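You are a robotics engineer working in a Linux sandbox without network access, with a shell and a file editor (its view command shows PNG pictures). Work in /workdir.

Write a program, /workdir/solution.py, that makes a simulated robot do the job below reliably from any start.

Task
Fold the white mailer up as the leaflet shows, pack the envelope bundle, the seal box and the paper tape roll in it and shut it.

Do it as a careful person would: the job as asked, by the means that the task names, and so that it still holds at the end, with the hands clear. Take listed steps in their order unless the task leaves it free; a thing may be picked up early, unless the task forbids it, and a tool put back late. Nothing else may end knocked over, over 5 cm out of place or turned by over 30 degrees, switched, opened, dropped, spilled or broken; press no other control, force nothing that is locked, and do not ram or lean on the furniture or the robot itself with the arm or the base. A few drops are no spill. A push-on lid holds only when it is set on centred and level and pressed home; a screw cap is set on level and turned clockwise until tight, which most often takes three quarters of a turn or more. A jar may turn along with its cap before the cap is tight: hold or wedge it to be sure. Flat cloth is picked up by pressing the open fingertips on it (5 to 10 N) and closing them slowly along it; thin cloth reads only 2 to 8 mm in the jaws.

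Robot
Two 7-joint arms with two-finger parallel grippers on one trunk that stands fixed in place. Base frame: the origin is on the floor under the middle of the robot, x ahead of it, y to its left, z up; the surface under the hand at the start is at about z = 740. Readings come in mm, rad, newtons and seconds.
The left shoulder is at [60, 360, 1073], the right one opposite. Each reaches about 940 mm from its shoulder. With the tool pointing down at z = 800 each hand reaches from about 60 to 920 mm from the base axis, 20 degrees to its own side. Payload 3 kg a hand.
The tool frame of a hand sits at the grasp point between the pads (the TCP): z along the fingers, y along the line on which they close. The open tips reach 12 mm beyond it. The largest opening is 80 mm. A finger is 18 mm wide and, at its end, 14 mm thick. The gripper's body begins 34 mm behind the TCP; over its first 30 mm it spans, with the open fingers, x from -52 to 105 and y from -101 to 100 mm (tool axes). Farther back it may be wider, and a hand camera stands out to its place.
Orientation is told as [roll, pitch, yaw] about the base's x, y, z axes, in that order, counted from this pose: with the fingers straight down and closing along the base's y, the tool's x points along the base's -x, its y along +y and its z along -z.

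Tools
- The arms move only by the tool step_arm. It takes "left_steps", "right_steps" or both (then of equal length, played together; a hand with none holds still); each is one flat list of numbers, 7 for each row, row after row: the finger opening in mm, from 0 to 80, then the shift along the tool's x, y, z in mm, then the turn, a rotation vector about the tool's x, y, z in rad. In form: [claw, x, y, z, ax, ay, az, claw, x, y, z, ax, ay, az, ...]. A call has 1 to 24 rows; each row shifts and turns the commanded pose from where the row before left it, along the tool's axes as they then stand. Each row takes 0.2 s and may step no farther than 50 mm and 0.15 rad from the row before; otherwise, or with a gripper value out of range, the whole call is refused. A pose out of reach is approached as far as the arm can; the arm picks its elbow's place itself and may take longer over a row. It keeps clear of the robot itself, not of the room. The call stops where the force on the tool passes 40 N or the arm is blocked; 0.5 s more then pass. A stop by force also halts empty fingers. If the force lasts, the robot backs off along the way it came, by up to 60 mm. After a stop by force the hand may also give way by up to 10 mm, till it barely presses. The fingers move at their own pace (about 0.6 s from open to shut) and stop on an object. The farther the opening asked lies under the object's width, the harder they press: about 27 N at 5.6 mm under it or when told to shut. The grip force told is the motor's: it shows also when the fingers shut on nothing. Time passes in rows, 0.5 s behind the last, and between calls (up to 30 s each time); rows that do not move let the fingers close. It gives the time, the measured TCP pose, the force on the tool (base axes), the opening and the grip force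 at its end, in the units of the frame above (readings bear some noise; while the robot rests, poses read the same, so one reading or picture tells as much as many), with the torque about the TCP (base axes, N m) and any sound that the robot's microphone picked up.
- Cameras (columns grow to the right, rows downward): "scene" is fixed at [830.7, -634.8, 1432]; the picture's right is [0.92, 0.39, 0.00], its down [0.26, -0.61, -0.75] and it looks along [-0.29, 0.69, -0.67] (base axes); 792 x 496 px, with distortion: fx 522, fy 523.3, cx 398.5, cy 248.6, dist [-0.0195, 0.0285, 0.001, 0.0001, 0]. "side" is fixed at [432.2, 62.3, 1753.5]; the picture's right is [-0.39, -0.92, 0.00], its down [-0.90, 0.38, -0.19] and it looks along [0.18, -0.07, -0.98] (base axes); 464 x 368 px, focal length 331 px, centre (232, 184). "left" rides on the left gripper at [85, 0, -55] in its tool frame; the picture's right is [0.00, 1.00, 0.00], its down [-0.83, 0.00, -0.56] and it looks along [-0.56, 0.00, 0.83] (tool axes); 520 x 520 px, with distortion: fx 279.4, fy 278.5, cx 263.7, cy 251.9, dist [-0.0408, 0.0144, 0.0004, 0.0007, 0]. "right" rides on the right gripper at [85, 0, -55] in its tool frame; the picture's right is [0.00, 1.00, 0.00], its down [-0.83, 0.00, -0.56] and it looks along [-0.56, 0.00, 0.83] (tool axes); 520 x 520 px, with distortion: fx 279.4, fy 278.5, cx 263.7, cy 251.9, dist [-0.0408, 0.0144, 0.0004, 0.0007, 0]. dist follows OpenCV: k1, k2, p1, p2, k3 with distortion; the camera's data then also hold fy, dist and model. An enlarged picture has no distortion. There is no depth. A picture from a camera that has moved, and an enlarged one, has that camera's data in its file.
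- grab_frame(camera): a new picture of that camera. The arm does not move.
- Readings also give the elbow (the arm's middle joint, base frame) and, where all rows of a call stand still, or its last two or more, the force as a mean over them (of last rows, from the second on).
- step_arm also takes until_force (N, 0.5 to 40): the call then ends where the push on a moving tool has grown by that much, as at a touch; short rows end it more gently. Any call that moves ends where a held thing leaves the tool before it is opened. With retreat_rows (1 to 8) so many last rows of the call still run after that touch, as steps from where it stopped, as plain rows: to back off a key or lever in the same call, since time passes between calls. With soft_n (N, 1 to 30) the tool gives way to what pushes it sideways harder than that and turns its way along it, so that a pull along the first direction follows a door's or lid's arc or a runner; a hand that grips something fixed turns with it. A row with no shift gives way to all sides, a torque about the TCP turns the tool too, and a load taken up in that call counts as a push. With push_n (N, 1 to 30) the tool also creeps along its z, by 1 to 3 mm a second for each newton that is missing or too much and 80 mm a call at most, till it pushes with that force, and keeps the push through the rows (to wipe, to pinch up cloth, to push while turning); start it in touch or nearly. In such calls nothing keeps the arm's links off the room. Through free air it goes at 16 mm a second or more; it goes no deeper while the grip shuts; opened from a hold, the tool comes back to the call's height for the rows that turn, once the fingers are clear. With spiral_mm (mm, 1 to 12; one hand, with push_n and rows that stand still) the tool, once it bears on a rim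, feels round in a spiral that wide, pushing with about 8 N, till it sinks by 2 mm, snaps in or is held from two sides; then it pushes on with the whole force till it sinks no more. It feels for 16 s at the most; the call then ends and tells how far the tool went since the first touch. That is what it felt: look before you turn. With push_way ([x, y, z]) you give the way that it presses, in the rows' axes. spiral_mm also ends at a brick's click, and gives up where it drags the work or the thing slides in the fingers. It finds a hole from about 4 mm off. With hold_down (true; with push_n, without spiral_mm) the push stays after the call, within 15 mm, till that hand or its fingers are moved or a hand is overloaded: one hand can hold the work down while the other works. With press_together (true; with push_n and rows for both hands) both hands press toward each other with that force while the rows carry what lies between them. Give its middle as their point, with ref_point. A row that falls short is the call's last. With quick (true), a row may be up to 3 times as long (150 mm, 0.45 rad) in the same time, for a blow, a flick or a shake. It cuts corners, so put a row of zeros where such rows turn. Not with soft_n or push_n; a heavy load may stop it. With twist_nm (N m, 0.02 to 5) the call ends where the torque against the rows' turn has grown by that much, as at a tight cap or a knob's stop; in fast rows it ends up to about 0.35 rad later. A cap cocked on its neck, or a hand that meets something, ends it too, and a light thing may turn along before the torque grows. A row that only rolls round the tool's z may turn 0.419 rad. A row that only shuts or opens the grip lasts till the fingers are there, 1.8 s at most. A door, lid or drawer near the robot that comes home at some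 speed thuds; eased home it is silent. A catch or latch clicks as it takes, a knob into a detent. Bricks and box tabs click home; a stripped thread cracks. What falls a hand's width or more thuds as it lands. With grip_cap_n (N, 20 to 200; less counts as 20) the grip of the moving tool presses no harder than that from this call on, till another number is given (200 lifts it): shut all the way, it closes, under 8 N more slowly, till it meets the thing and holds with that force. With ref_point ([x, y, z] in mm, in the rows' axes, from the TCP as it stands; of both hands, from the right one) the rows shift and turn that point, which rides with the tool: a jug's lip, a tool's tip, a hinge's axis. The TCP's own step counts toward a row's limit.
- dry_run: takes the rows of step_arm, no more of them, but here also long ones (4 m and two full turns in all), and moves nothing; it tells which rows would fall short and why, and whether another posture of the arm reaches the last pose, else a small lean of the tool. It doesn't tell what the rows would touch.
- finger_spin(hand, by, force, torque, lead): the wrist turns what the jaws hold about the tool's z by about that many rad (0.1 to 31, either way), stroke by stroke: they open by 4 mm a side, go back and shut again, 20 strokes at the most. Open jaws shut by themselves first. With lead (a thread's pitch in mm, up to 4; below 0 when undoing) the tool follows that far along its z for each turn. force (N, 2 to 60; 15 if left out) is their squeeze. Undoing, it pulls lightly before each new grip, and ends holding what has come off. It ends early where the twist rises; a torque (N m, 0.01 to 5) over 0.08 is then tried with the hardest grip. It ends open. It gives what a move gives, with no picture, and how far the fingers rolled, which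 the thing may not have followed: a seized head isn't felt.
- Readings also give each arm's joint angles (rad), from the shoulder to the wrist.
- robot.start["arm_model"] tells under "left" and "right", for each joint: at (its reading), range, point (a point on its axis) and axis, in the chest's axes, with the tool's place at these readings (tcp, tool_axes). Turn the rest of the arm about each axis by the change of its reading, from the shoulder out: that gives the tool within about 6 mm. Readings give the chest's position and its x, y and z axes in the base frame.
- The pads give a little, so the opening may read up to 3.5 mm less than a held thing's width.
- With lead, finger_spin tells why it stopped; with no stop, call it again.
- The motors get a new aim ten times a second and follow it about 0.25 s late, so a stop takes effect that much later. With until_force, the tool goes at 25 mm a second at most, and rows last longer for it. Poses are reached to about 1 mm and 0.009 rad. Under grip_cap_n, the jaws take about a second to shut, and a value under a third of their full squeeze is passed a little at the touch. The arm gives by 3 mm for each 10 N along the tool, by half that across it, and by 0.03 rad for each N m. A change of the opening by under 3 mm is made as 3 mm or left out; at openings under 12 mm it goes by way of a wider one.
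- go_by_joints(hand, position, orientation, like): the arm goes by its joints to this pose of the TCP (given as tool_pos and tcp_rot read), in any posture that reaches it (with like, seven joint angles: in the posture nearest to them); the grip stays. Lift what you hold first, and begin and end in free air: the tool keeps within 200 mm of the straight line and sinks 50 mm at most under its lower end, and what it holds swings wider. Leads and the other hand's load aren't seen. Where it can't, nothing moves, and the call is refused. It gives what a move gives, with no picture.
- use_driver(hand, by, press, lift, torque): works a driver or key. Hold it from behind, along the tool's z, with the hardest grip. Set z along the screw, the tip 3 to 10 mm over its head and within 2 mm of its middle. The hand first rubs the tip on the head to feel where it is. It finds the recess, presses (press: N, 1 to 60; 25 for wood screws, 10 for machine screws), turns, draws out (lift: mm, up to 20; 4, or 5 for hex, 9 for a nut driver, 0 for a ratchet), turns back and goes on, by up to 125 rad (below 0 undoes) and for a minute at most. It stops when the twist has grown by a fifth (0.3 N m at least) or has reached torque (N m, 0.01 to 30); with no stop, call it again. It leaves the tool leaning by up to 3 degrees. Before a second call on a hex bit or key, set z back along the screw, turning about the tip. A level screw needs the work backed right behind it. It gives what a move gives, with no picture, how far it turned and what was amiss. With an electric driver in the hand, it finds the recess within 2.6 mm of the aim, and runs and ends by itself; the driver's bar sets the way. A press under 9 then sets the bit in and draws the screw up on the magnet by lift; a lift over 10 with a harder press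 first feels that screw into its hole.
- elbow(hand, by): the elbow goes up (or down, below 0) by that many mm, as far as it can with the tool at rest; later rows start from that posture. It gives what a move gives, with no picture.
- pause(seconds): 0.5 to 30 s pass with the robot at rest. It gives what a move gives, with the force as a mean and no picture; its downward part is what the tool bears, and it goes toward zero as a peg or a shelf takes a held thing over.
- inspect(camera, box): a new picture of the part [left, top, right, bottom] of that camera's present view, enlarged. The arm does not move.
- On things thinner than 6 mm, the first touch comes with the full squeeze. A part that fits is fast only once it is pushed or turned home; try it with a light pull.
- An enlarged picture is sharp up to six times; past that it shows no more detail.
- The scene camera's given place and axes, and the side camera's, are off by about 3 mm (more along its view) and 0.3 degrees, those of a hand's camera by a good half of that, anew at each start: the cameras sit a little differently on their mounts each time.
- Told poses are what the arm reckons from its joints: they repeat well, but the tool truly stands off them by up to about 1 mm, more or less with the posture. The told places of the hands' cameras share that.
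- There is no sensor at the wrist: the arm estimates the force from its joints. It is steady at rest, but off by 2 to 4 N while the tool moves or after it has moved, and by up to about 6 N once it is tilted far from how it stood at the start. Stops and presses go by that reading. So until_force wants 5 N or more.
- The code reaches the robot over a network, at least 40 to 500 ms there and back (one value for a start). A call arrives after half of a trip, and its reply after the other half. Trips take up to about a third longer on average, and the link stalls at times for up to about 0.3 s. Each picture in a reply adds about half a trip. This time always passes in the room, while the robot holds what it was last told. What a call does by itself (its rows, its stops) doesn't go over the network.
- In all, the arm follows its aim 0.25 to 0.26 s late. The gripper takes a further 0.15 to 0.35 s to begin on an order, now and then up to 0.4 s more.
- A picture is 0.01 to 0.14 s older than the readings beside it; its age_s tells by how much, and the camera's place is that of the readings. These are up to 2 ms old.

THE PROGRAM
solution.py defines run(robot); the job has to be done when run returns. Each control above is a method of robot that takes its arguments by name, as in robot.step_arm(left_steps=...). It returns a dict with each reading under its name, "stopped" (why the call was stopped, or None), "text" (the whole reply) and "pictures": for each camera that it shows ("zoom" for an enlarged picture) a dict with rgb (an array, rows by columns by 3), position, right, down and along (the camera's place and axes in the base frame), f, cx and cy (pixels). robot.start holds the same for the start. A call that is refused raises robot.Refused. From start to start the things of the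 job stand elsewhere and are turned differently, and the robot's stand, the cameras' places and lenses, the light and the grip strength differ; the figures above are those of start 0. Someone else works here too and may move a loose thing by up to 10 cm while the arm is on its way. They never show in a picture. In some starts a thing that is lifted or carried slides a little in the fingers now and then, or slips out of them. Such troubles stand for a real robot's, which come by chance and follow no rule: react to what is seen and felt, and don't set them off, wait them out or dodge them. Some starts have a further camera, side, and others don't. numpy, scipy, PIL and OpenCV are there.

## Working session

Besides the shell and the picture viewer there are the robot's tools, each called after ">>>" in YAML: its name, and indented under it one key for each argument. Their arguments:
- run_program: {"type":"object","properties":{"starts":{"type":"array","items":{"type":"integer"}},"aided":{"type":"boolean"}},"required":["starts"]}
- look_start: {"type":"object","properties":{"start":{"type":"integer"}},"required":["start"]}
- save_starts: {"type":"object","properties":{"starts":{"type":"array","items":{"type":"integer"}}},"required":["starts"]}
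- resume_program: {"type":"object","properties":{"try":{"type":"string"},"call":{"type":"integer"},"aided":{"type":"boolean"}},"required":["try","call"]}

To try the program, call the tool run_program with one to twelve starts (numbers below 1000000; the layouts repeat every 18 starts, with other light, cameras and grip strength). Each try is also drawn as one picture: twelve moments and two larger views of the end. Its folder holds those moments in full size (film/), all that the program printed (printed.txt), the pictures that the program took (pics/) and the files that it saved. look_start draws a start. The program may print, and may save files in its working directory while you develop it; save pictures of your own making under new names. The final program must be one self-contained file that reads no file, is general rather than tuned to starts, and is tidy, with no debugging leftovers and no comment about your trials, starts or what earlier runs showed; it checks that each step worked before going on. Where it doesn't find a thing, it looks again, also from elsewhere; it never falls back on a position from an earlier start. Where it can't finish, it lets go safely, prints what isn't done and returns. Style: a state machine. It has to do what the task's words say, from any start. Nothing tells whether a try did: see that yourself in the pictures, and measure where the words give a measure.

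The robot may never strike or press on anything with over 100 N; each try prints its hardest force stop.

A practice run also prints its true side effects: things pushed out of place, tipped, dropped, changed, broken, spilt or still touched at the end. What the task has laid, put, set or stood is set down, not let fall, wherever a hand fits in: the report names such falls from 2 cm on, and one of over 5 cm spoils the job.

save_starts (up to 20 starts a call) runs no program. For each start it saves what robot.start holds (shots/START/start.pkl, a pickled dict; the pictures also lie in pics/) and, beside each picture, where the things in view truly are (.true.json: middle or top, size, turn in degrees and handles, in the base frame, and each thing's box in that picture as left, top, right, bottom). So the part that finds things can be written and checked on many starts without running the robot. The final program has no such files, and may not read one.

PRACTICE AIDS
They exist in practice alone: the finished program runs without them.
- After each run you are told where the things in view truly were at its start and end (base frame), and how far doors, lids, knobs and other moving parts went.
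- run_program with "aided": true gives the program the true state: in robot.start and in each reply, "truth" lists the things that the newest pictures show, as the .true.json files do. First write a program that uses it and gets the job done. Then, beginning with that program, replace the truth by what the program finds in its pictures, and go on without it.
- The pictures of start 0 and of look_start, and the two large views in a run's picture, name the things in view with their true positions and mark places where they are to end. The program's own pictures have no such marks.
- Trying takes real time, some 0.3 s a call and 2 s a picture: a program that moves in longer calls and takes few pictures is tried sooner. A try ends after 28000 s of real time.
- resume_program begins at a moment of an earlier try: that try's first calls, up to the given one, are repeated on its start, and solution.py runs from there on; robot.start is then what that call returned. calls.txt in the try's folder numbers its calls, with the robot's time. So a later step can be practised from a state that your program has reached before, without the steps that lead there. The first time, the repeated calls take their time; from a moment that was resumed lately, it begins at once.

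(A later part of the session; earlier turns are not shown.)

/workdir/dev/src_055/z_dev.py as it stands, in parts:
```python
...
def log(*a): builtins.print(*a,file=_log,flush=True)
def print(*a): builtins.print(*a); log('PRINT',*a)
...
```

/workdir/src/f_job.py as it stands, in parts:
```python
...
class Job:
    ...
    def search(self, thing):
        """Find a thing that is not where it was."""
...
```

```bash
cd /workdir && python3 - <<'EOF'
import re,glob,numpy as np
for d in sorted(glob.glob('runs/05[0345]*')):
    L=open(d+'/log.txt').read().split('\n'); pos={}
    for i,l in enumerate(L):
        m=re.match(r'  SPOT (\w+) .*\(\[([-\d.]+), ([-\d.]+), ',l)
        if m: pos.setdefault({'brown':'envelope','red':'seal','blue':'paper'}[m[1]],(float(m[2]),float(m[3])))
        m=re.match(r'   ~ (\w+)[a-z ]* \[ *(\S+) +(\S+) +(\S+)',l)
        if m:
            nxt=next((x for x in L[i:] if x.startswith('[')),''); prv=next((x for x in L[i::-1] if x.startswith('[')),'')
            if not re.search('pick|put_down|bring|lay|drag|lower',nxt+prv) : print(d[-12:],m[1],pos.get(m[1]),m.groups()[1:],re.sub(r' +',' ',prv.split('|')[0])[:70],'>>',re.sub(r' +',' ',nxt.split('|')[0])[:70])
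            pos[m[1]]=m.groups()[1:3]
EOF
```

```text
s/050_start1 envelope ('559.', '-44.') ('562.', '-43.', '751.') [405] 793s pinch_front:987 L[484 2 833]F[-1 -1 1]o50  >> [407] 795s pinch_front:989 L[506 -1 786]F[-1 1 0]o20 
s/050_start1 seal ('553.', '-41.') ('556.', '-40.', '768.') [405] 793s pinch_front:987 L[484 2 833]F[-1 -1 1]o50  >> [407] 795s pinch_front:989 L[506 -1 786]F[-1 1 0]o20 
s/050_start1 paper ('551.', '-43.') ('552.', '-40.', '784.') [415] 810s fold_wing:1097 R[ 644 -169 858]F[ 1 4 -1]o34  >> [416] 816s fold_wing:1098 R[ 592 -117 858]F[ 0 2 -1]o26 
s/050_start1 paper ('552.', '-40.') ('551.', '-43.', '784.') [434] 850s pinch_front:990 R[501 -78 786]F[0 0 1]o3  >> [435] 852s look:1439 L[ 488 63 1092]F[2 1 0]o80 
s/050_start1 envelope ('562.', '-43.') ('557.', '-47.', '751.') [493] 960s shut_lid:1146 R[529 -42 831]F[-2 0 2]o48  >> [494] 963s shut_lid:1151 R[514 -42 842]F[2 1 2]o61 
s/050_start1 seal ('556.', '-40.') ('552.', '-44.', '768.') [493] 960s shut_lid:1146 R[529 -42 831]F[-2 0 2]o48  >> [494] 963s shut_lid:1151 R[514 -42 842]F[2 1 2]o61 
s/050_start1 paper ('551.', '-43.') ('548.', '-46.', '784.') [493] 960s shut_lid:1146 R[529 -42 831]F[-2 0 2]o48  >> [494] 963s shut_lid:1151 R[514 -42 842]F[2 1 2]o61 
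053_start108 paper (612.0, -287.0) ('686.', '-261.', '748.') [10] 25s stand_aside:1540 L[ 450 347 1030]F[ 0 0 -1]o80  >> [11] 30s hover:1188 R[ 611 -287 815]F[-2 0 0]o80 
053_start108 envelope ('551.', '-40.') ('553.', '-38.', '752.') [400] 768s fold_wing:1112 R[ 642 -164 857]F[-3 1 -4]o34  >> [401] 773s fold_wing:1113 R[ 588 -113 857]F[-3 -1 -4]o26 
053_start108 seal ('548.', '-40.') ('550.', '-39.', '768.') [400] 768s fold_wing:1112 R[ 642 -164 857]F[-3 1 -4]o34  >> [401] 773s fold_wing:1113 R[ 588 -113 857]F[-3 -1 -4]o26 
053_start108 seal ('550.', '-39.') ('550.', '-41.', '768.') [427] 827s fold_wing:1112 L[650 79 857]F[-1 -1 -2]o34  >> [428] 832s fold_wing:1113 L[593 32 857]F[-2 2 -2]o26 
053_start108 envelope ('553.', '-38.') ('553.', '-41.', '752.') [428] 832s fold_wing:1113 L[593 32 857]F[-2 2 -2]o26  >> [429] 834s fold_wing:1113 L[600 20 857]F[-2 2 0]o9 
053_start108 envelope ('553.', '-41.') ('548.', '-44.', '751.') [468] 920s shut_lid:1161 R[524 -40 830]F[-3 2 0]o48  >> [469] 923s shut_lid:1166 R[510 -40 841]F[2 1 1]o60 
053_start108 seal ('550.', '-41.') ('545.', '-44.', '768.') [468] 920s shut_lid:1161 R[524 -40 830]F[-3 2 0]o48  >> [469] 923s shut_lid:1166 R[510 -40 841]F[2 1 1]o60 
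053_start108 paper ('549.', '-40.') ('544.', '-44.', '784.') [468] 920s shut_lid:1161 R[524 -40 830]F[-3 2 0]o48  >> [469] 923s shut_lid:1166 R[510 -40 841]F[2 1 1]o60 
053_start110 paper ('541.', '-160.') ('539.', '-163.', '784.') [386] 836s fold_wing:1112 L[634 -39 857]F[ 1 0 -3]o34  >> [387] 842s fold_wing:1113 L[579 -88 857]F[ 2 2 -2]o26 
053_start110 seal ('546.', '-161.') ('544.', '-164.', '768.') [388] 845s fold_wing:1113 L[ 587 -100 858]F[ 3 1 -4]o9  >> [389] 846s fold_wing:1113 L[ 587 -100 858]F[ 4 2 -2]o9 
053_start110 envelope ('548.', '-161.') ('546.', '-164.', '752.') [389] 846s fold_wing:1113 L[ 587 -100 858]F[ 4 2 -2]o9  >> [390] 850s fold_wing:1114 
053_start110 envelope ('546.', '-164.') ('543.', '-162.', '751.') [427] 941s fold_wing:1113 R[ 579 -235 858]F[-3 -6 -1]o24  >> [428] 944s fold_wing:1113 R[ 586 -223 858]F[-4 -2 0]o10 
053_start110 seal ('544.', '-164.') ('541.', '-163.', '768.') [427] 941s fold_wing:1113 R[ 579 -235 858]F[-3 -6 -1]o24  >> [428] 944s fold_wing:1113 R[ 586 -223 858]F[-4 -2 0]o10 
053_start110 envelope ('543.', '-162.') ('544.', '-165.', '751.') [465] 1029s shut_lid:1159 R[ 545 -164 880]F[-2 0 4]o37  >> [466] 1032s shut_lid:1160 R[ 514 -164 848]F[-3 1 3]o38 
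053_start110 seal ('541.', '-163.') ('540.', '-167.', '768.') [467] 1034s shut_lid:1161 R[ 512 -165 831]F[-5 -1 1]o47  >> [468] 1038s shut_lid:1166 R[ 497 -165 842]F[-1 -1 3]o59 
053_start110 paper ('539.', '-163.') ('535.', '-166.', '784.') [467] 1034s shut_lid:1161 R[ 512 -165 831]F[-5 -1 1]o47  >> [468] 1038s shut_lid:1166 R[ 497 -165 842]F[-1 -1 3]o59 
053_start110 envelope ('544.', '-165.') ('541.', '-167.', '751.') [468] 1038s shut_lid:1166 R[ 497 -165 842]F[-1 -1 3]o59  >> [469] 1041s shut_lid:1167 R[ 492 -165 816]F[-2 -1 4]o58 
053_start112 envelope ('548.', '21.') ('545.', '20.', '751.') [401] 937s pinch_front:1002 R[488 -19 786]F[-2 -1 -1]o2  >> [402] 940s look:1464 L[ 472 131 1092]F[-1 -1 0]o80 
053_start112 envelope ('545.', '20.') ('550.', '23.', '751.') [447] 1058s shut_lid:1159 L[548 22 880]F[-2 0 4]o37  >> [448] 1060s shut_lid:1160 L[529 23 866]F[0 0 3]o38 
053_start112 seal ('545.', '21.') ('548.', '24.', '768.') [447] 1058s shut_lid:1159 L[548 22 880]F[-2 0 4]o37  >> [448] 1060s shut_lid:1160 L[529 23 866]F[0 0 3]o38 
053_start112 paper ('543.', '21.') ('547.', '23.', '784.') [447] 1058s shut_lid:1159 L[548 22 880]F[-2 0 4]o37  >> [448] 1060s shut_lid:1160 L[529 23 866]F[0 0 3]o38 
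053_start112 envelope ('550.', '23.') ('542.', '24.', '751.') [450] 1065s shut_lid:1161 L[515 21 832]F[-1 -3 3]o46  >> [451] 1068s shut_lid:1166 L[500 21 841]F[ 3 -1 0]o59 
053_start112 seal ('548.', '24.') ('540.', '25.', '768.') [450] 1065s shut_lid:1161 L[515 21 832]F[-1 -3 3]o46  >> [451] 1068s shut_lid:1166 L[500 21 841]F[ 3 -1 0]o59 
053_start112 paper ('547.', '23.') ('539.', '24.', '784.') [450] 1065s shut_lid:1161 L[515 21 832]F[-1 -3 3]o46  >> [451] 1068s shut_lid:1166 L[500 21 841]F[ 3 -1 0]o59 
053_start113 seal ('549.', '-57.') ('556.', '-60.', '768.') [393] 835s go_by_joints right [-1.5 1.1 2. 2.5 -1. 1.1 0.1] [-1.5 1.1  >> [395] 838s let_go_front:1007 L[501 -29 786]F[ 0 -2 0]o50 
053_start113 paper ('549.', '-76.') ('552.', '-78.', '784.') [393] 835s go_by_joints right [-1.5 1.1 2. 2.5 -1. 1.1 0.1] [-1.5 1.1  >> [395] 838s let_go_front:1007 L[501 -29 786]F[ 0 -2 0]o50 
053_start113 envelope ('556.', '-70.') ('556.', '-73.', '751.') [452] 964s shut_lid:1157 R[645 -75 924]F[-1 0 1]o80  >> [453] 968s shut_lid:1158 R[579 -73 891]F[0 1 2]o49 
053_start113 paper ('552.', '-78.') ('553.', '-81.', '784.') [453] 968s shut_lid:1158 R[579 -73 891]F[0 1 2]o49  >> [454] 970s shut_lid:1159 R[559 -72 881]F[-1 -1 6]o37 
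053_start113 envelope ('556.', '-73.') ('559.', '-73.', '751.') [454] 970s shut_lid:1159 R[559 -72 881]F[-1 -1 6]o37  >> [455] 973s shut_lid:1160 R[529 -71 847]F[ 1 -2 3]o37 
053_start113 seal ('556.', '-60.') ('560.', '-63.', '768.') [454] 970s shut_lid:1159 R[559 -72 881]F[-1 -1 6]o37  >> [455] 973s shut_lid:1160 R[529 -71 847]F[ 1 -2 3]o37 
053_start113 paper ('553.', '-81.') ('556.', '-81.', '784.') [454] 970s shut_lid:1159 R[559 -72 881]F[-1 -1 6]o37  >> [455] 973s shut_lid:1160 R[529 -71 847]F[ 1 -2 3]o37 
053_start115 envelope ('556.', '-114.') ('550.', '-120.', '751.') [487] 1005s shut_lid:1161 R[ 525 -115 831]F[-6 -1 1]o46  >> [488] 1008s shut_lid:1166 R[ 509 -115 841]F[0 0 0]o61 
053_start115 seal ('552.', '-116.') ('546.', '-121.', '768.') [487] 1005s shut_lid:1161 R[ 525 -115 831]F[-6 -1 1]o46  >> [488] 1008s shut_lid:1166 R[ 509 -115 841]F[0 0 0]o61 
053_start115 paper ('548.', '-119.') ('543.', '-124.', '784.') [487] 1005s shut_lid:1161 R[ 525 -115 831]F[-6 -1 1]o46  >> [488] 1008s shut_lid:1166 R[ 509 -115 841]F[0 0 0]o61 
053_start116 paper ('544.', '-195.') ('538.', '-221.', '763.') [395] 759s pinch_front:1001 R[ 491 -214 787]F[ 0 0 -1]o20  >> [396] 760s pinch_front:1002 R[ 491 -215 786]F[ 0 0 -1]o3 
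053_start116 envelope ('554.', '-186.') ('561.', '-187.', '751.') [410] 798s go_by_joints left [-0.6 1. 1.7 2. -1.2 1.2 0.6] [-0.6 1. 1. >> [412] 800s let_go_front:1007 R[ 491 -214 786]F[1 0 0]o50 
053_start116 seal ('552.', '-162.') ('556.', '-163.', '768.') [410] 798s go_by_joints left [-0.6 1. 1.7 2. -1.2 1.2 0.6] [-0.6 1. 1. >> [412] 800s let_go_front:1007 R[ 491 -214 786]F[1 0 0]o50 
053_start116 paper ('538.', '-221.') ('551.', '-225.', '762.') [410] 798s go_by_joints left [-0.6 1. 1.7 2. -1.2 1.2 0.6] [-0.6 1. 1. >> [412] 800s let_go_front:1007 R[ 491 -214 786]F[1 0 0]o50 
053_start118 envelope ('552.', '-61.') ('549.', '-61.', '751.') [406] 849s go_by_joints left [-0.9 1. 1.9 2.2 -1.1 1.2 0.5] [-1. 1. 1. >> [408] 854s go_by_joints left [ 0.7 -0.2 0. 2.3 0.1 0.7 -0.3] [ 0.6 -0.
053_start118 seal ('549.', '-61.') ('545.', '-60.', '768.') [430] 905s pinch_front:1001 L[490 -19 787]F[-1 -1 1]o20  >> [431] 907s pinch_front:1002 L[490 -19 787]F[ 0 -1 1]o3 
053_start118 paper ('546.', '-59.') ('543.', '-59.', '784.') [430] 905s pinch_front:1001 L[490 -19 787]F[-1 -1 1]o20  >> [431] 907s pinch_front:1002 L[490 -19 787]F[ 0 -1 1]o3 
053_start118 seal ('545.', '-60.') ('547.', '-63.', '768.') [477] 1016s shut_lid:1159 R[550 -62 880]F[0 1 5]o38  >> [478] 1019s shut_lid:1160 R[520 -62 846]F[2 3 3]o39 
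053_start118 paper ('543.', '-59.') ('545.', '-62.', '784.') [477] 1016s shut_lid:1159 R[550 -62 880]F[0 1 5]o38  >> [478] 1019s shut_lid:1160 R[520 -62 846]F[2 3 3]o39 
053_start118 envelope ('549.', '-61.') ('549.', '-64.', '751.') [478] 1019s shut_lid:1160 R[520 -62 846]F[2 3 3]o39  >> [479] 1022s shut_lid:1161 R[517 -62 830]F[-1 0 3]o47 
053_start118 envelope ('549.', '-64.') ('546.', '-66.', '751.') [479] 1022s shut_lid:1161 R[517 -62 830]F[-1 0 3]o47  >> [480] 1026s shut_lid:1166 R[502 -62 840]F[ 2 -2 0]o60 
053_start118 seal ('547.', '-63.') ('544.', '-65.', '768.') [479] 1022s shut_lid:1161 R[517 -62 830]F[-1 0 3]o47  >> [480] 1026s shut_lid:1166 R[502 -62 840]F[ 2 -2 0]o60 
053_start118 paper ('545.', '-62.') ('541.', '-64.', '784.') [479] 1022s shut_lid:1161 R[517 -62 830]F[-1 0 3]o47  >> [480] 1026s shut_lid:1166 R[502 -62 840]F[ 2 -2 0]o60 
053_start120 envelope ('556.', '40.') ('559.', '42.', '751.') [428] 880s shut_lid:1159 L[556 40 880]F[ 0 -2 5]o38  >> [429] 883s shut_lid:1160 L[525 41 847]F[-1 -1 5]o38 
053_start120 seal ('549.', '39.') ('553.', '42.', '768.') [428] 880s shut_lid:1159 L[556 40 880]F[ 0 -2 5]o38  >> [429] 883s shut_lid:1160 L[525 41 847]F[-1 -1 5]o38 
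053_start120 paper ('549.', '41.') ('553.', '44.', '784.') [428] 880s shut_lid:1159 L[556 40 880]F[ 0 -2 5]o38  >> [429] 883s shut_lid:1160 L[525 41 847]F[-1 -1 5]o38 
053_start120 envelope ('559.', '42.') ('553.', '45.', '751.') [430] 885s shut_lid:1161 L[524 41 832]F[-3 2 6]o46  >> [431] 889s shut_lid:1166 L[509 42 841]F[ 2 -1 2]o60 
053_start120 seal ('553.', '42.') ('547.', '45.', '768.') [430] 885s shut_lid:1161 L[524 41 832]F[-3 2 6]o46  >> [431] 889s shut_lid:1166 L[509 42 841]F[ 2 -1 2]o60 
053_start120 paper ('553.', '44.') ('546.', '46.', '784.') [430] 885s shut_lid:1161 L[524 41 832]F[-3 2 6]o46  >> [431] 889s shut_lid:1166 L[509 42 841]F[ 2 -1 2]o60 
054_start127 seal ('539.', '-78.') ('539.', '-81.', '768.') [487] 999s look:1486 R[ 500 -167 1103]F[0 2 0]o80  >> [489] 1003s shut_lid:1174 R[646 -82 948]F[0 1 0]o80 
054_start127 paper ('539.', '-78.') ('539.', '-81.', '784.') [495] 1016s shut_lid:1177 R[521 -80 846]F[0 2 1]o39  >> [496] 1018s shut_lid:1177 R[518 -80 832]F[-1 0 5]o47 
054_start127 envelope ('549.', '-79.') ('540.', '-86.', '751.') [496] 1018s shut_lid:1177 R[518 -80 832]F[-1 0 5]o47  >> [497] 1022s shut_lid:1178 R[503 -80 841]F[2 1 0]o60 
054_start127 seal ('539.', '-81.') ('531.', '-85.', '768.') [496] 1018s shut_lid:1177 R[518 -80 832]F[-1 0 5]o47  >> [497] 1022s shut_lid:1178 R[503 -80 841]F[2 1 0]o60 
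054_start127 paper ('539.', '-81.') ('531.', '-85.', '784.') [496] 1018s shut_lid:1177 R[518 -80 832]F[-1 0 5]o47  >> [497] 1022s shut_lid:1178 R[503 -80 841]F[2 1 0]o60 
054_start129 envelope ('551.', '-18.') ('548.', '-18.', '751.') [398] 746s go_by_joints left [ 0.6 -0.3 -0. 2.4 0.1 0.7 -0.4] [ 0.6 -0 >> [399] 750s fold_wing:1130 L[640 148 858]F[-2 -4 0]o34 
054_start129 paper ('538.', '-17.') ('538.', '-20.', '784.') [401] 752s fold_wing:1131 L[639 104 857]F[-1 -1 0]o34  >> [402] 758s fold_wing:1132 L[584 55 857]F[-3 2 -1]o24 
054_start129 seal ('539.', '-17.') ('537.', '-17.', '768.') [421] 795s pinch_front:1017 L[490 23 786]F[0 0 0]o20  >> [422] 796s pinch_front:1018 L[491 23 786]F[ 0 0 -1]o3 
054_start129 paper ('538.', '-20.') ('538.', '-17.', '784.') [421] 795s pinch_front:1017 L[490 23 786]F[0 0 0]o20  >> [422] 796s pinch_front:1018 L[491 23 786]F[ 0 0 -1]o3 
054_start129 seal ('537.', '-17.') ('537.', '-17.', '768.') [422] 796s pinch_front:1018 L[491 23 786]F[ 0 0 -1]o3  >> [423] 798s look:1486 R[ 474 -126 1092]F[-1 0 1]o80 
054_start129 seal ('537.', '-17.') ('538.', '-16.', '768.') [430] 813s fold_wing:1131 R[ 640 -139 857]F[ 1 -3 0]o34  >> [431] 819s fold_wing:1132 R[584 -90 858]F[ 0 -4 0]o24 
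054_start129 seal ('538.', '-16.') ('537.', '-17.', '768.') [433] 825s fold_wing:1133  >> [434] 827s fold_wing:1134 R[ 587 -141 858]F[-1 -2 0]o45 
054_start129 envelope ('548.', '-18.') ('551.', '-19.', '751.') [472] 904s shut_lid:1177 R[552 -17 880]F[-2 2 6]o38  >> [473] 907s shut_lid:1177 R[521 -18 847]F[-4 0 3]o38 
054_start129 seal ('537.', '-17.') ('540.', '-18.', '768.') [472] 904s shut_lid:1177 R[552 -17 880]F[-2 2 6]o38  >> [473] 907s shut_lid:1177 R[521 -18 847]F[-4 0 3]o38 
054_start129 paper ('538.', '-17.') ('541.', '-19.', '784.') [472] 904s shut_lid:1177 R[552 -17 880]F[-2 2 6]o38  >> [473] 907s shut_lid:1177 R[521 -18 847]F[-4 0 3]o38 
054_start129 seal ('540.', '-18.') ('540.', '-21.', '768.') [501] 966s press_lid:1185 R[501 -21 874]F[1 0 0]o60  >> [502] 969s stand_aside:1585 R[ 450 -351 1029]F[-2 0 1]o80 
054_start129 envelope ('551.', '-19.') ('551.', '-22.', '751.') [517] 993s look:1486 R[ 526 -197 975]F[-1 -2 1]o80  >> [519] 996s press_lid_home:1189 R[513 -21 855]F[ 0 -2 0]o60 
054_start129 paper ('541.', '-19.') ('541.', '-22.', '784.') [517] 993s look:1486 R[ 526 -197 975]F[-1 -2 1]o80  >> [519] 996s press_lid_home:1189 R[513 -21 855]F[ 0 -2 0]o60 
054_start134 seal ('530.', '20.') ('567.', '112.', '748.') [338] 825s stand_aside:1585 R[ 450 -451 1030]F[-1 1 1]o80  >> [339] 830s hover:1209 L[530 23 815]F[-1 2 1]o80 
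054_start138 envelope ('551.', '30.') ('551.', '33.', '751.') [510] 975s look:1486 L[ 502 119 1104]F[-2 0 -1]o80  >> [512] 979s shut_lid:1174 L[646 32 949]F[0 2 0]o80 
054_start138 paper ('539.', '30.') ('540.', '33.', '784.') [510] 975s look:1486 L[ 502 119 1104]F[-2 0 -1]o80  >> [512] 979s shut_lid:1174 L[646 32 949]F[0 2 0]o80 
054_start138 seal ('539.', '30.') ('540.', '33.', '768.') [516] 986s shut_lid:1177 L[573 32 891]F[-1 -2 2]o49  >> [517] 988s shut_lid:1177 L[553 33 880]F[-2 2 5]o37 
054_start138 envelope ('551.', '33.') ('546.', '37.', '751.') [519] 993s shut_lid:1177 L[520 32 832]F[-4 1 4]o47  >> [520] 997s shut_lid:1178 L[505 33 841]F[-1 0 0]o60 
054_start138 seal ('540.', '33.') ('535.', '36.', '768.') [519] 993s shut_lid:1177 L[520 32 832]F[-4 1 4]o47  >> [520] 997s shut_lid:1178 L[505 33 841]F[-1 0 0]o60 
054_start138 paper ('540.', '33.') ('535.', '36.', '784.') [519] 993s shut_lid:1177 L[520 32 832]F[-4 1 4]o47  >> [520] 997s shut_lid:1178 L[505 33 841]F[-1 0 0]o60 
054_start138 envelope ('546.', '37.') ('547.', '41.', '751.') [523] 1005s press_lid:1185 L[500 33 875]F[-1 1 -2]o60  >> [524] 1009s stand_aside:1585 L[ 450 362 1030]F[-1 1 -1]o80 
054_start138 seal ('535.', '36.') ('535.', '40.', '768.') [523] 1005s press_lid:1185 L[500 33 875]F[-1 1 -2]o60  >> [524] 1009s stand_aside:1585 L[ 450 362 1030]F[-1 1 -1]o80 
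054_start138 paper ('535.', '36.') ('536.', '40.', '784.') [523] 1005s press_lid:1185 L[500 33 875]F[-1 1 -2]o60  >> [524] 1009s stand_aside:1585 L[ 450 362 1030]F[-1 1 -1]o80 
054_start138 envelope ('547.', '41.') ('547.', '44.', '751.') [584] 1118s look:1486 L[522 219 974]F[-2 0 -1]o80  >> [586] 1121s press_lid_home:1189 L[508 43 855]F[-1 0 -1]o60 
054_start138 seal ('535.', '40.') ('536.', '43.', '768.') [584] 1118s look:1486 L[522 219 974]F[-2 0 -1]o80  >> [586] 1121s press_lid_home:1189 L[508 43 855]F[-1 0 -1]o60 
054_start138 paper ('536.', '40.') ('537.', '43.', '784.') [584] 1118s look:1486 L[522 219 974]F[-2 0 -1]o80  >> [586] 1121s press_lid_home:1189 L[508 43 855]F[-1 0 -1]o60 
054_start140 paper (671.0, -363.0) ('734.', '-393.', '748.') [33] 85s stand_aside:1585 L[ 450 174 1030]F[0 0 0]o80  >> [34] 90s hover:1209 R[ 670 -363 815]F[-1 -1 1]o80 
054_start141 envelope ('548.', '-159.') ('547.', '-163.', '751.') [445] 911s shut_lid:1177 R[ 519 -162 832]F[-4 1 6]o45  >> [446] 916s shut_lid:1178 R[ 504 -162 841]F[0 1 3]o59 
054_start141 seal ('539.', '-159.') ('538.', '-163.', '768.') [445] 911s shut_lid:1177 R[ 519 -162 832]F[-4 1 6]o45  >> [446] 916s shut_lid:1178 R[ 504 -162 841]F[0 1 3]o59 
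054_start141 paper ('538.', '-160.') ('538.', '-164.', '784.') [445] 911s shut_lid:1177 R[ 519 -162 832]F[-4 1 6]o45  >> [446] 916s shut_lid:1178 R[ 504 -162 841]F[0 1 3]o59 
054_start141 envelope ('547.', '-163.') ('547.', '-166.', '751.') [491] 1004s press_lid_home:1189 R[ 511 -165 855]F[-1 -1 4]o59  >> [492] 1008s press_lid:1183 R[ 498 -166 816]F[-2 0 7]o59 
054_start141 seal ('538.', '-163.') ('539.', '-166.', '768.') [494] 1013s press_lid:1185 R[ 497 -166 875]F[-2 -1 1]o59  >> [495] 1017s stand_aside:1585 R[ 450 -497 1030]F[-1 2 2]o80 
054_start141 paper ('538.', '-164.') ('539.', '-167.', '784.') [496] 1018s stand_aside:1585 R[ 450 -497 1029]F[-1 0 2]o80  >> [497] 1019s let_go:1581 L[545 -74 845]F[ 1 2 -2]o60 
054_start142 seal ('541.', '-82.') ('541.', '-85.', '768.') [509] 1017s shut_lid:1177 R[552 -85 880]F[ 1 -1 3]o38  >> [510] 1020s shut_lid:1177 R[520 -84 847]F[-1 -2 6]o35 
054_start142 envelope ('551.', '-82.') ('543.', '-89.', '751.') [511] 1022s shut_lid:1177 R[519 -84 832]F[-4 -4 5]o46  >> [512] 1026s shut_lid:1178 R[503 -84 840]F[2 2 0]o60 
054_start142 seal ('541.', '-85.') ('533.', '-89.', '768.') [511] 1022s shut_lid:1177 R[519 -84 832]F[-4 -4 5]o46  >> [512] 1026s shut_lid:1178 R[503 -84 840]F[2 2 0]o60 
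054_start142 paper ('544.', '-82.') ('537.', '-89.', '784.') [511] 1022s shut_lid:1177 R[519 -84 832]F[-4 -4 5]o46  >> [512] 1026s shut_lid:1178 R[503 -84 840]F[2 2 0]o60 
054_start142 envelope ('543.', '-89.') ('543.', '-92.', '751.') [562] 1128s stand_aside:1585 R[ 451 -422 1030]F[ 0 1 -1]o80  >> [563] 1129s let_go:1581 L[546 -1 846]F[-2 0 1]o60 
054_start143 seal ('539.', '19.') ('540.', '22.', '768.') [409] 782s fold_wing:1131 R[ 640 -101 857]F[0 1 3]o34  >> [410] 788s fold_wing:1132 R[585 -53 857]F[-1 0 2]o24 
054_start143 envelope ('551.', '20.') ('550.', '23.', '752.') [410] 788s fold_wing:1132 R[585 -53 857]F[-1 0 2]o24  >> [411] 790s fold_wing:1132 R[592 -41 857]F[-2 -1 2]o12 
054_start143 paper ('539.', '20.') ('539.', '23.', '784.') [410] 788s fold_wing:1132 R[585 -53 857]F[-1 0 2]o24  >> [411] 790s fold_wing:1132 R[592 -41 857]F[-2 -1 2]o12 
054_start143 envelope ('550.', '23.') ('550.', '20.', '752.') [438] 844s fold_wing:1131 L[641 142 857]F[-1 2 2]o34  >> [439] 850s fold_wing:1132 L[585 94 858]F[-1 4 1]o24 
054_start143 seal ('540.', '22.') ('540.', '19.', '768.') [438] 844s fold_wing:1131 L[641 142 857]F[-1 2 2]o34  >> [439] 850s fold_wing:1132 L[585 94 858]F[-1 4 1]o24 
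054_start143 paper ('539.', '23.') ('538.', '20.', '784.') [438] 844s fold_wing:1131 L[641 142 857]F[-1 2 2]o34  >> [439] 850s fold_wing:1132 L[585 94 858]F[-1 4 1]o24 
054_start143 seal ('540.', '19.') ('541.', '22.', '768.') [481] 942s shut_lid:1177 L[522 21 848]F[-2 0 7]o36  >> [482] 944s shut_lid:1177 L[520 22 831]F[-3 2 5]o48 
054_start143 envelope ('550.', '20.') ('546.', '26.', '751.') [482] 944s shut_lid:1177 L[520 22 831]F[-3 2 5]o48  >> [483] 948s shut_lid:1178 L[506 21 842]F[2 0 2]o60 
054_start143 seal ('541.', '22.') ('536.', '25.', '768.') [482] 944s shut_lid:1177 L[520 22 831]F[-3 2 5]o48  >> [483] 948s shut_lid:1178 L[506 21 842]F[2 0 2]o60 
054_start143 paper ('538.', '20.') ('535.', '25.', '784.') [482] 944s shut_lid:1177 L[520 22 831]F[-3 2 5]o48  >> [483] 948s shut_lid:1178 L[506 21 842]F[2 0 2]o60 
054_start143 paper ('535.', '25.') ('535.', '28.', '784.') [544] 1064s hold_rim:1143 R[545 -64 816]F[-2 0 6]o60  >> [545] 1065s hold_rim:1144 R[546 -64 815]F[-3 0 13]o60 
054_start143 envelope ('546.', '26.') ('546.', '29.', '751.') [552] 1079s press_lid:1184  >> [553] 1081s press_lid:1185 L[495 27 875]F[0 0 0]o60 
054_start143 seal ('536.', '25.') ('536.', '28.', '768.') [553] 1081s press_lid:1185 L[495 27 875]F[0 0 0]o60  >> [554] 1085s stand_aside:1585 L[ 450 358 1032]F[ 0 -1 0]o80 
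055_start108 envelope ('550.', '-41.') ('550.', '-44.', '751.') [640] 1238s shut_lid:1218 R[572 -45 890]F[-1 1 2]o48  >> [641] 1241s shut_lid:1218 R[551 -44 880]F[-4 -2 5]o35 
055_start108 seal ('539.', '-42.') ('539.', '-45.', '768.') [642] 1244s shut_lid:1218 R[522 -43 847]F[-3 0 2]o38  >> [643] 1246s shut_lid:1218 R[518 -43 832]F[-6 0 4]o45 
055_start108 paper ('541.', '-42.') ('541.', '-45.', '784.') [644] 1249s shut_lid:1219 R[504 -43 841]F[1 0 1]o60  >> [645] 1252s _press:2014 R[504 -43 839]F[-1 0 2]o60 
055_start110 envelope ('551.', '-169.') ('548.', '-168.', '751.') [481] 1030s pinch_front:1036 L[ 466 -130 833]F[2 0 0]o50  >> [483] 1033s pinch_front:1038 L[ 488 -129 786]F[ 0 1 -2]o20 
055_start110 envelope ('548.', '-168.') ('550.', '-171.', '751.') [540] 1174s stand_aside:1631 R[ 452 -500 1031]F[-3 2 -2]o80  >> [541] 1175s stand_aside:1631 R[ 450 -498 1030]F[-3 0 -1]o80 
055_start110 seal ('539.', '-169.') ('539.', '-172.', '768.') [568] 1234s stand_aside:1631 R[ 450 -501 1030]F[-3 0 -1]o80  >> [569] 1236s let_go:1627 L[539 -78 845]F[ 1 -2 -3]o60 
055_start112 paper ('459.', '-227.') ('460.', '-242.', '748.') [161] 385s pinch_front:1039 L[643 96 786]F[ 1 -2 -2]o2  >> [162] 390s carry:1052 L[532 45 785]F[ 0 0 -1]o3 
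055_start112 envelope ('548.', '21.') ('549.', '24.', '751.') [534] 1257s shut_lid:1218 L[549 23 881]F[-2 2 6]o36  >> [535] 1260s shut_lid:1218 L[518 23 848]F[-2 0 4]o37 
055_start112 seal ('536.', '21.') ('539.', '24.', '768.') [534] 1257s shut_lid:1218 L[549 23 881]F[-2 2 6]o36  >> [535] 1260s shut_lid:1218 L[518 23 848]F[-2 0 4]o37 
055_start112 paper ('537.', '22.') ('539.', '25.', '784.') [534] 1257s shut_lid:1218 L[549 23 881]F[-2 2 6]o36  >> [535] 1260s shut_lid:1218 L[518 23 848]F[-2 0 4]o37 
055_start113 paper ('543.', '-72.') ('546.', '-74.', '784.') [582] 1238s shut_lid:1218 R[575 -73 891]F[0 0 3]o49  >> [583] 1241s shut_lid:1218 R[554 -73 880]F[ 1 -1 6]o36 
055_start113 seal ('539.', '-73.') ('542.', '-75.', '768.') [583] 1241s shut_lid:1218 R[554 -73 880]F[ 1 -1 6]o36  >> [584] 1242s shut_lid:1218 R[552 -74 880]F[ 2 -1 3]o35 
055_start113 envelope ('550.', '-73.') ('553.', '-75.', '751.') [584] 1242s shut_lid:1218 R[552 -74 880]F[ 2 -1 3]o35  >> [585] 1246s shut_lid:1218 R[525 -73 846]F[1 1 4]o37 
055_start115 envelope ('552.', '-133.') ('553.', '-136.', '751.') [608] 1240s shut_lid:1218 R[ 526 -135 848]F[-4 -1 4]o35  >> [609] 1243s shut_lid:1218 R[ 523 -135 832]F[-2 0 4]o47 
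055_start115 envelope ('553.', '-136.') ('546.', '-140.', '751.') [609] 1243s shut_lid:1218 R[ 523 -135 832]F[-2 0 4]o47  >> [610] 1246s shut_lid:1219 R[ 509 -136 841]F[ 0 -1 1]o61 
055_start115 seal ('544.', '-133.') ('539.', '-139.', '768.') [609] 1243s shut_lid:1218 R[ 523 -135 832]F[-2 0 4]o47  >> [610] 1246s shut_lid:1219 R[ 509 -136 841]F[ 0 -1 1]o61 
055_start115 paper ('542.', '-133.') ('537.', '-139.', '784.') [609] 1243s shut_lid:1218 R[ 523 -135 832]F[-2 0 4]o47  >> [610] 1246s shut_lid:1219 R[ 509 -136 841]F[ 0 -1 1]o61 
055_start116 envelope ('550.', '-120.') ('551.', '-114.', '751.') [358] 708s stand_aside:1631 L[ 450 211 1030]F[-2 -1 -1]o80  >> [359] 711s back_off:1647 R[ 523 -258 848]F[1 0 0]o80 
055_start116 seal ('541.', '-120.') ('542.', '-114.', '768.') [358] 708s stand_aside:1631 L[ 450 211 1030]F[-2 -1 -1]o80  >> [359] 711s back_off:1647 R[ 523 -258 848]F[1 0 0]o80 
055_start116 envelope ('551.', '-114.') ('552.', '-117.', '751.') [535] 1060s shut_lid:1219 R[ 505 -112 841]F[1 0 1]o59  >> [536] 1063s _press:2014 R[ 502 -113 831]F[-1 -2 2]o59 
055_start116 paper ('539.', '-110.') ('540.', '-113.', '784.') [536] 1063s _press:2014 R[ 502 -113 831]F[-1 -2 2]o59  >> [537] 1066s _press:2014 
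055_start116 seal ('542.', '-114.') ('543.', '-117.', '768.') [540] 1073s stand_aside:1631 R[ 451 -442 1030]F[ 0 -1 0]o80  >> [541] 1073s let_go:1627 L[545 -18 844]F[-2 -2 0]o60 
055_start132 paper (545.0, -273.0) ('465.', '-226.', '748.') [10] 27s stand_aside:1631 L[ 450 217 1030]F[0 1 0]o80  >> [11] 32s hover:1250 R[ 544 -273 816]F[-1 2 1]o80 
055_start132 envelope ('551.', '-101.') ('553.', '-94.', '751.') [397] 765s stand_aside:1631 L[ 450 231 1030]F[-1 1 -1]o80  >> [398] 768s back_off:1647 R[ 525 -240 847]F[ 0 0 -2]o80 
055_start132 seal ('541.', '-100.') ('543.', '-94.', '768.') [397] 765s stand_aside:1631 L[ 450 231 1030]F[-1 1 -1]o80  >> [398] 768s back_off:1647 R[ 525 -240 847]F[ 0 0 -2]o80 
055_start132 envelope ('553.', '-94.') ('550.', '-93.', '751.') [518] 990s fold_wing:1171 R[ 643 -255 857]F[4 2 4]o34  >> [519] 991s fold_wing:1172 R[ 642 -212 857]F[2 1 4]o34 
055_start132 paper ('541.', '-92.') ('540.', '-89.', '784.') [519] 991s fold_wing:1172 R[ 642 -212 857]F[2 1 4]o34  >> [520] 997s fold_wing:1173 R[ 586 -163 858]F[3 0 2]o24 
055_start132 seal ('543.', '-94.') ('541.', '-91.', '768.') [520] 997s fold_wing:1173 R[ 586 -163 858]F[3 0 2]o24  >> [521] 1000s fold_wing:1173 R[ 593 -150 857]F[ 4 -1 2]o9 
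055_start132 seal ('541.', '-91.') ('542.', '-94.', '768.') [554] 1068s look:1532 R[ 503 -178 1102]F[1 1 1]o80  >> [556] 1072s shut_lid:1215 R[648 -92 947]F[ 1 -1 -1]o80 
055_start132 paper ('540.', '-89.') ('541.', '-92.', '784.') [561] 1081s shut_lid:1218 R[552 -92 880]F[0 0 4]o37  >> [562] 1084s shut_lid:1218 R[524 -93 847]F[ 0 -1 2]o41 
055_start132 envelope ('550.', '-93.') ('546.', '-98.', '751.') [563] 1086s shut_lid:1218 R[520 -93 833]F[-4 -2 6]o45  >> [564] 1090s shut_lid:1219 R[505 -93 841]F[ 2 -1 0]o60 
055_start132 seal ('542.', '-94.') ('537.', '-97.', '768.') [563] 1086s shut_lid:1218 R[520 -93 833]F[-4 -2 6]o45  >> [564] 1090s shut_lid:1219 R[505 -93 841]F[ 2 -1 0]o60 
055_start132 paper ('541.', '-92.') ('535.', '-95.', '784.') [563] 1086s shut_lid:1218 R[520 -93 833]F[-4 -2 6]o45  >> [564] 1090s shut_lid:1219 R[505 -93 841]F[ 2 -1 0]o60 
055_start135 envelope ('553.', '-69.') ('552.', '-66.', '751.') [453] 942s look:1532 R[ 478 -154 1091]F[-1 0 1]o80  >> [455] 948s go_by_joints right [ 0.4 -0.4 0. 2.5 0.2 0.7 -0.6] [ 0.4 -0
055_start135 seal ('543.', '-70.') ('541.', '-67.', '768.') [453] 942s look:1532 R[ 478 -154 1091]F[-1 0 1]o80  >> [455] 948s go_by_joints right [ 0.4 -0.4 0. 2.5 0.2 0.7 -0.6] [ 0.4 -0
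055_start135 paper ('540.', '-68.') ('540.', '-65.', '784.') [458] 955s fold_wing:1172 R[ 646 -184 857]F[-1 1 0]o34  >> [459] 961s fold_wing:1173 R[ 589 -138 858]F[-1 -1 0]o24 
055_start135 paper ('540.', '-65.') ('539.', '-68.', '784.') [487] 1025s fold_wing:1173 L[582 8 857]F[-4 7 -3]o24  >> [488] 1028s fold_wing:1173 L[590 -5 857]F[-3 7 -3]o8 
055_start135 envelope ('552.', '-66.') ('553.', '-69.', '751.') [539] 1148s shut_lid:1218 R[575 -66 890]F[-1 1 4]o49  >> [540] 1150s shut_lid:1218 R[554 -67 880]F[-1 2 6]o38 
055_start135 seal ('541.', '-67.') ('543.', '-70.', '768.') [539] 1148s shut_lid:1218 R[575 -66 890]F[-1 1 4]o49  >> [540] 1150s shut_lid:1218 R[554 -67 880]F[-1 2 6]o38 
055_start135 paper ('539.', '-68.') ('540.', '-71.', '784.') [569] 1216s press_lid_home:1230 R[514 -72 855]F[0 1 1]o60  >> [570] 1217s press_lid_home:1230 R[515 -73 855]F[-1 1 0]o60 
055_start135 envelope ('553.', '-69.') ('553.', '-72.', '751.') [575] 1231s stand_aside:1631 R[ 451 -402 1030]F[0 0 1]o80  >> [576] 1232s let_go:1627 L[542 22 846]F[ 0 3 -3]o60 
055_start135 seal ('543.', '-70.') ('543.', '-73.', '768.') [575] 1231s stand_aside:1631 R[ 451 -402 1030]F[0 0 1]o80  >> [576] 1232s let_go:1627 L[542 22 846]F[ 0 3 -3]o60 
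055_start137 envelope ('550.', '-21.') ('552.', '-27.', '751.') [357] 743s stand_aside:1631 R[ 450 -350 1030]F[0 1 0]o80  >> [358] 746s back_off:1647 L[522 121 848]F[-1 0 -1]o80 
055_start137 seal ('541.', '-27.') ('540.', '-27.', '768.') [495] 1010s fold_wing:1172 L[639 97 858]F[1 0 2]o34  >> [496] 1015s fold_wing:1173 L[584 48 858]F[2 4 2]o26 
055_start137 seal ('540.', '-27.') ('539.', '-26.', '768.') [498] 1021s fold_wing:1174  >> [499] 1024s fold_wing:1175 L[586 100 858]F[2 0 1]o45 
055_start137 envelope ('552.', '-27.') ('549.', '-26.', '752.') [500] 1028s look:1532 L[ 483 108 1086]F[0 1 1]o80  >> [501] 1029s look:1532 L[ 481 108 1086]F[0 1 0]o80 
055_start137 envelope ('549.', '-26.') ('552.', '-27.', '751.') [524] 1071s bend_tuck:1195 R[572 -26 938]F[0 0 2]o3  >> [525] 1076s bend_tuck:1198 R[638 -24 893]F[4 3 5]o3 
055_start137 seal ('539.', '-26.') ('541.', '-29.', '768.') [538] 1108s shut_lid:1218 R[524 -28 847]F[2 2 4]o41  >> [539] 1111s shut_lid:1218 R[520 -28 832]F[-3 0 6]o44 
055_start137 envelope ('552.', '-27.') ('548.', '-32.', '751.') [539] 1111s shut_lid:1218 R[520 -28 832]F[-3 0 6]o44  >> [540] 1114s shut_lid:1219 R[506 -28 841]F[1 1 4]o60 
055_start137 seal ('541.', '-29.') ('537.', '-32.', '768.') [539] 1111s shut_lid:1218 R[520 -28 832]F[-3 0 6]o44  >> [540] 1114s shut_lid:1219 R[506 -28 841]F[1 1 4]o60 
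055_start137 paper ('540.', '-26.') ('537.', '-31.', '784.') [539] 1111s shut_lid:1218 R[520 -28 832]F[-3 0 6]o44  >> [540] 1114s shut_lid:1219 R[506 -28 841]F[1 1 4]o60 
055_start139 envelope ('553.', '-102.') ('555.', '-97.', '751.') [359] 719s stand_aside:1631 L[ 450 228 1030]F[-1 1 0]o80  >> [360] 722s back_off:1647 R[ 525 -242 847]F[-1 -1 0]o80 
055_start139 seal ('540.', '-103.') ('541.', '-98.', '768.') [359] 719s stand_aside:1631 L[ 450 228 1030]F[-1 1 0]o80  >> [360] 722s back_off:1647 R[ 525 -242 847]F[-1 -1 0]o80 
055_start139 envelope ('555.', '-97.') ('546.', '-103.', '751.') [517] 1031s shut_lid:1218 R[523 -96 831]F[-2 2 5]o46  >> [518] 1034s shut_lid:1219 R[508 -96 841]F[0 0 2]o58 
055_start139 seal ('541.', '-98.') ('534.', '-103.', '768.') [517] 1031s shut_lid:1218 R[523 -96 831]F[-2 2 5]o46  >> [518] 1034s shut_lid:1219 R[508 -96 841]F[0 0 2]o58 
055_start139 paper ('542.', '-93.') ('536.', '-99.', '784.') [517] 1031s shut_lid:1218 R[523 -96 831]F[-2 2 5]o46  >> [518] 1034s shut_lid:1219 R[508 -96 841]F[0 0 2]o58 
```

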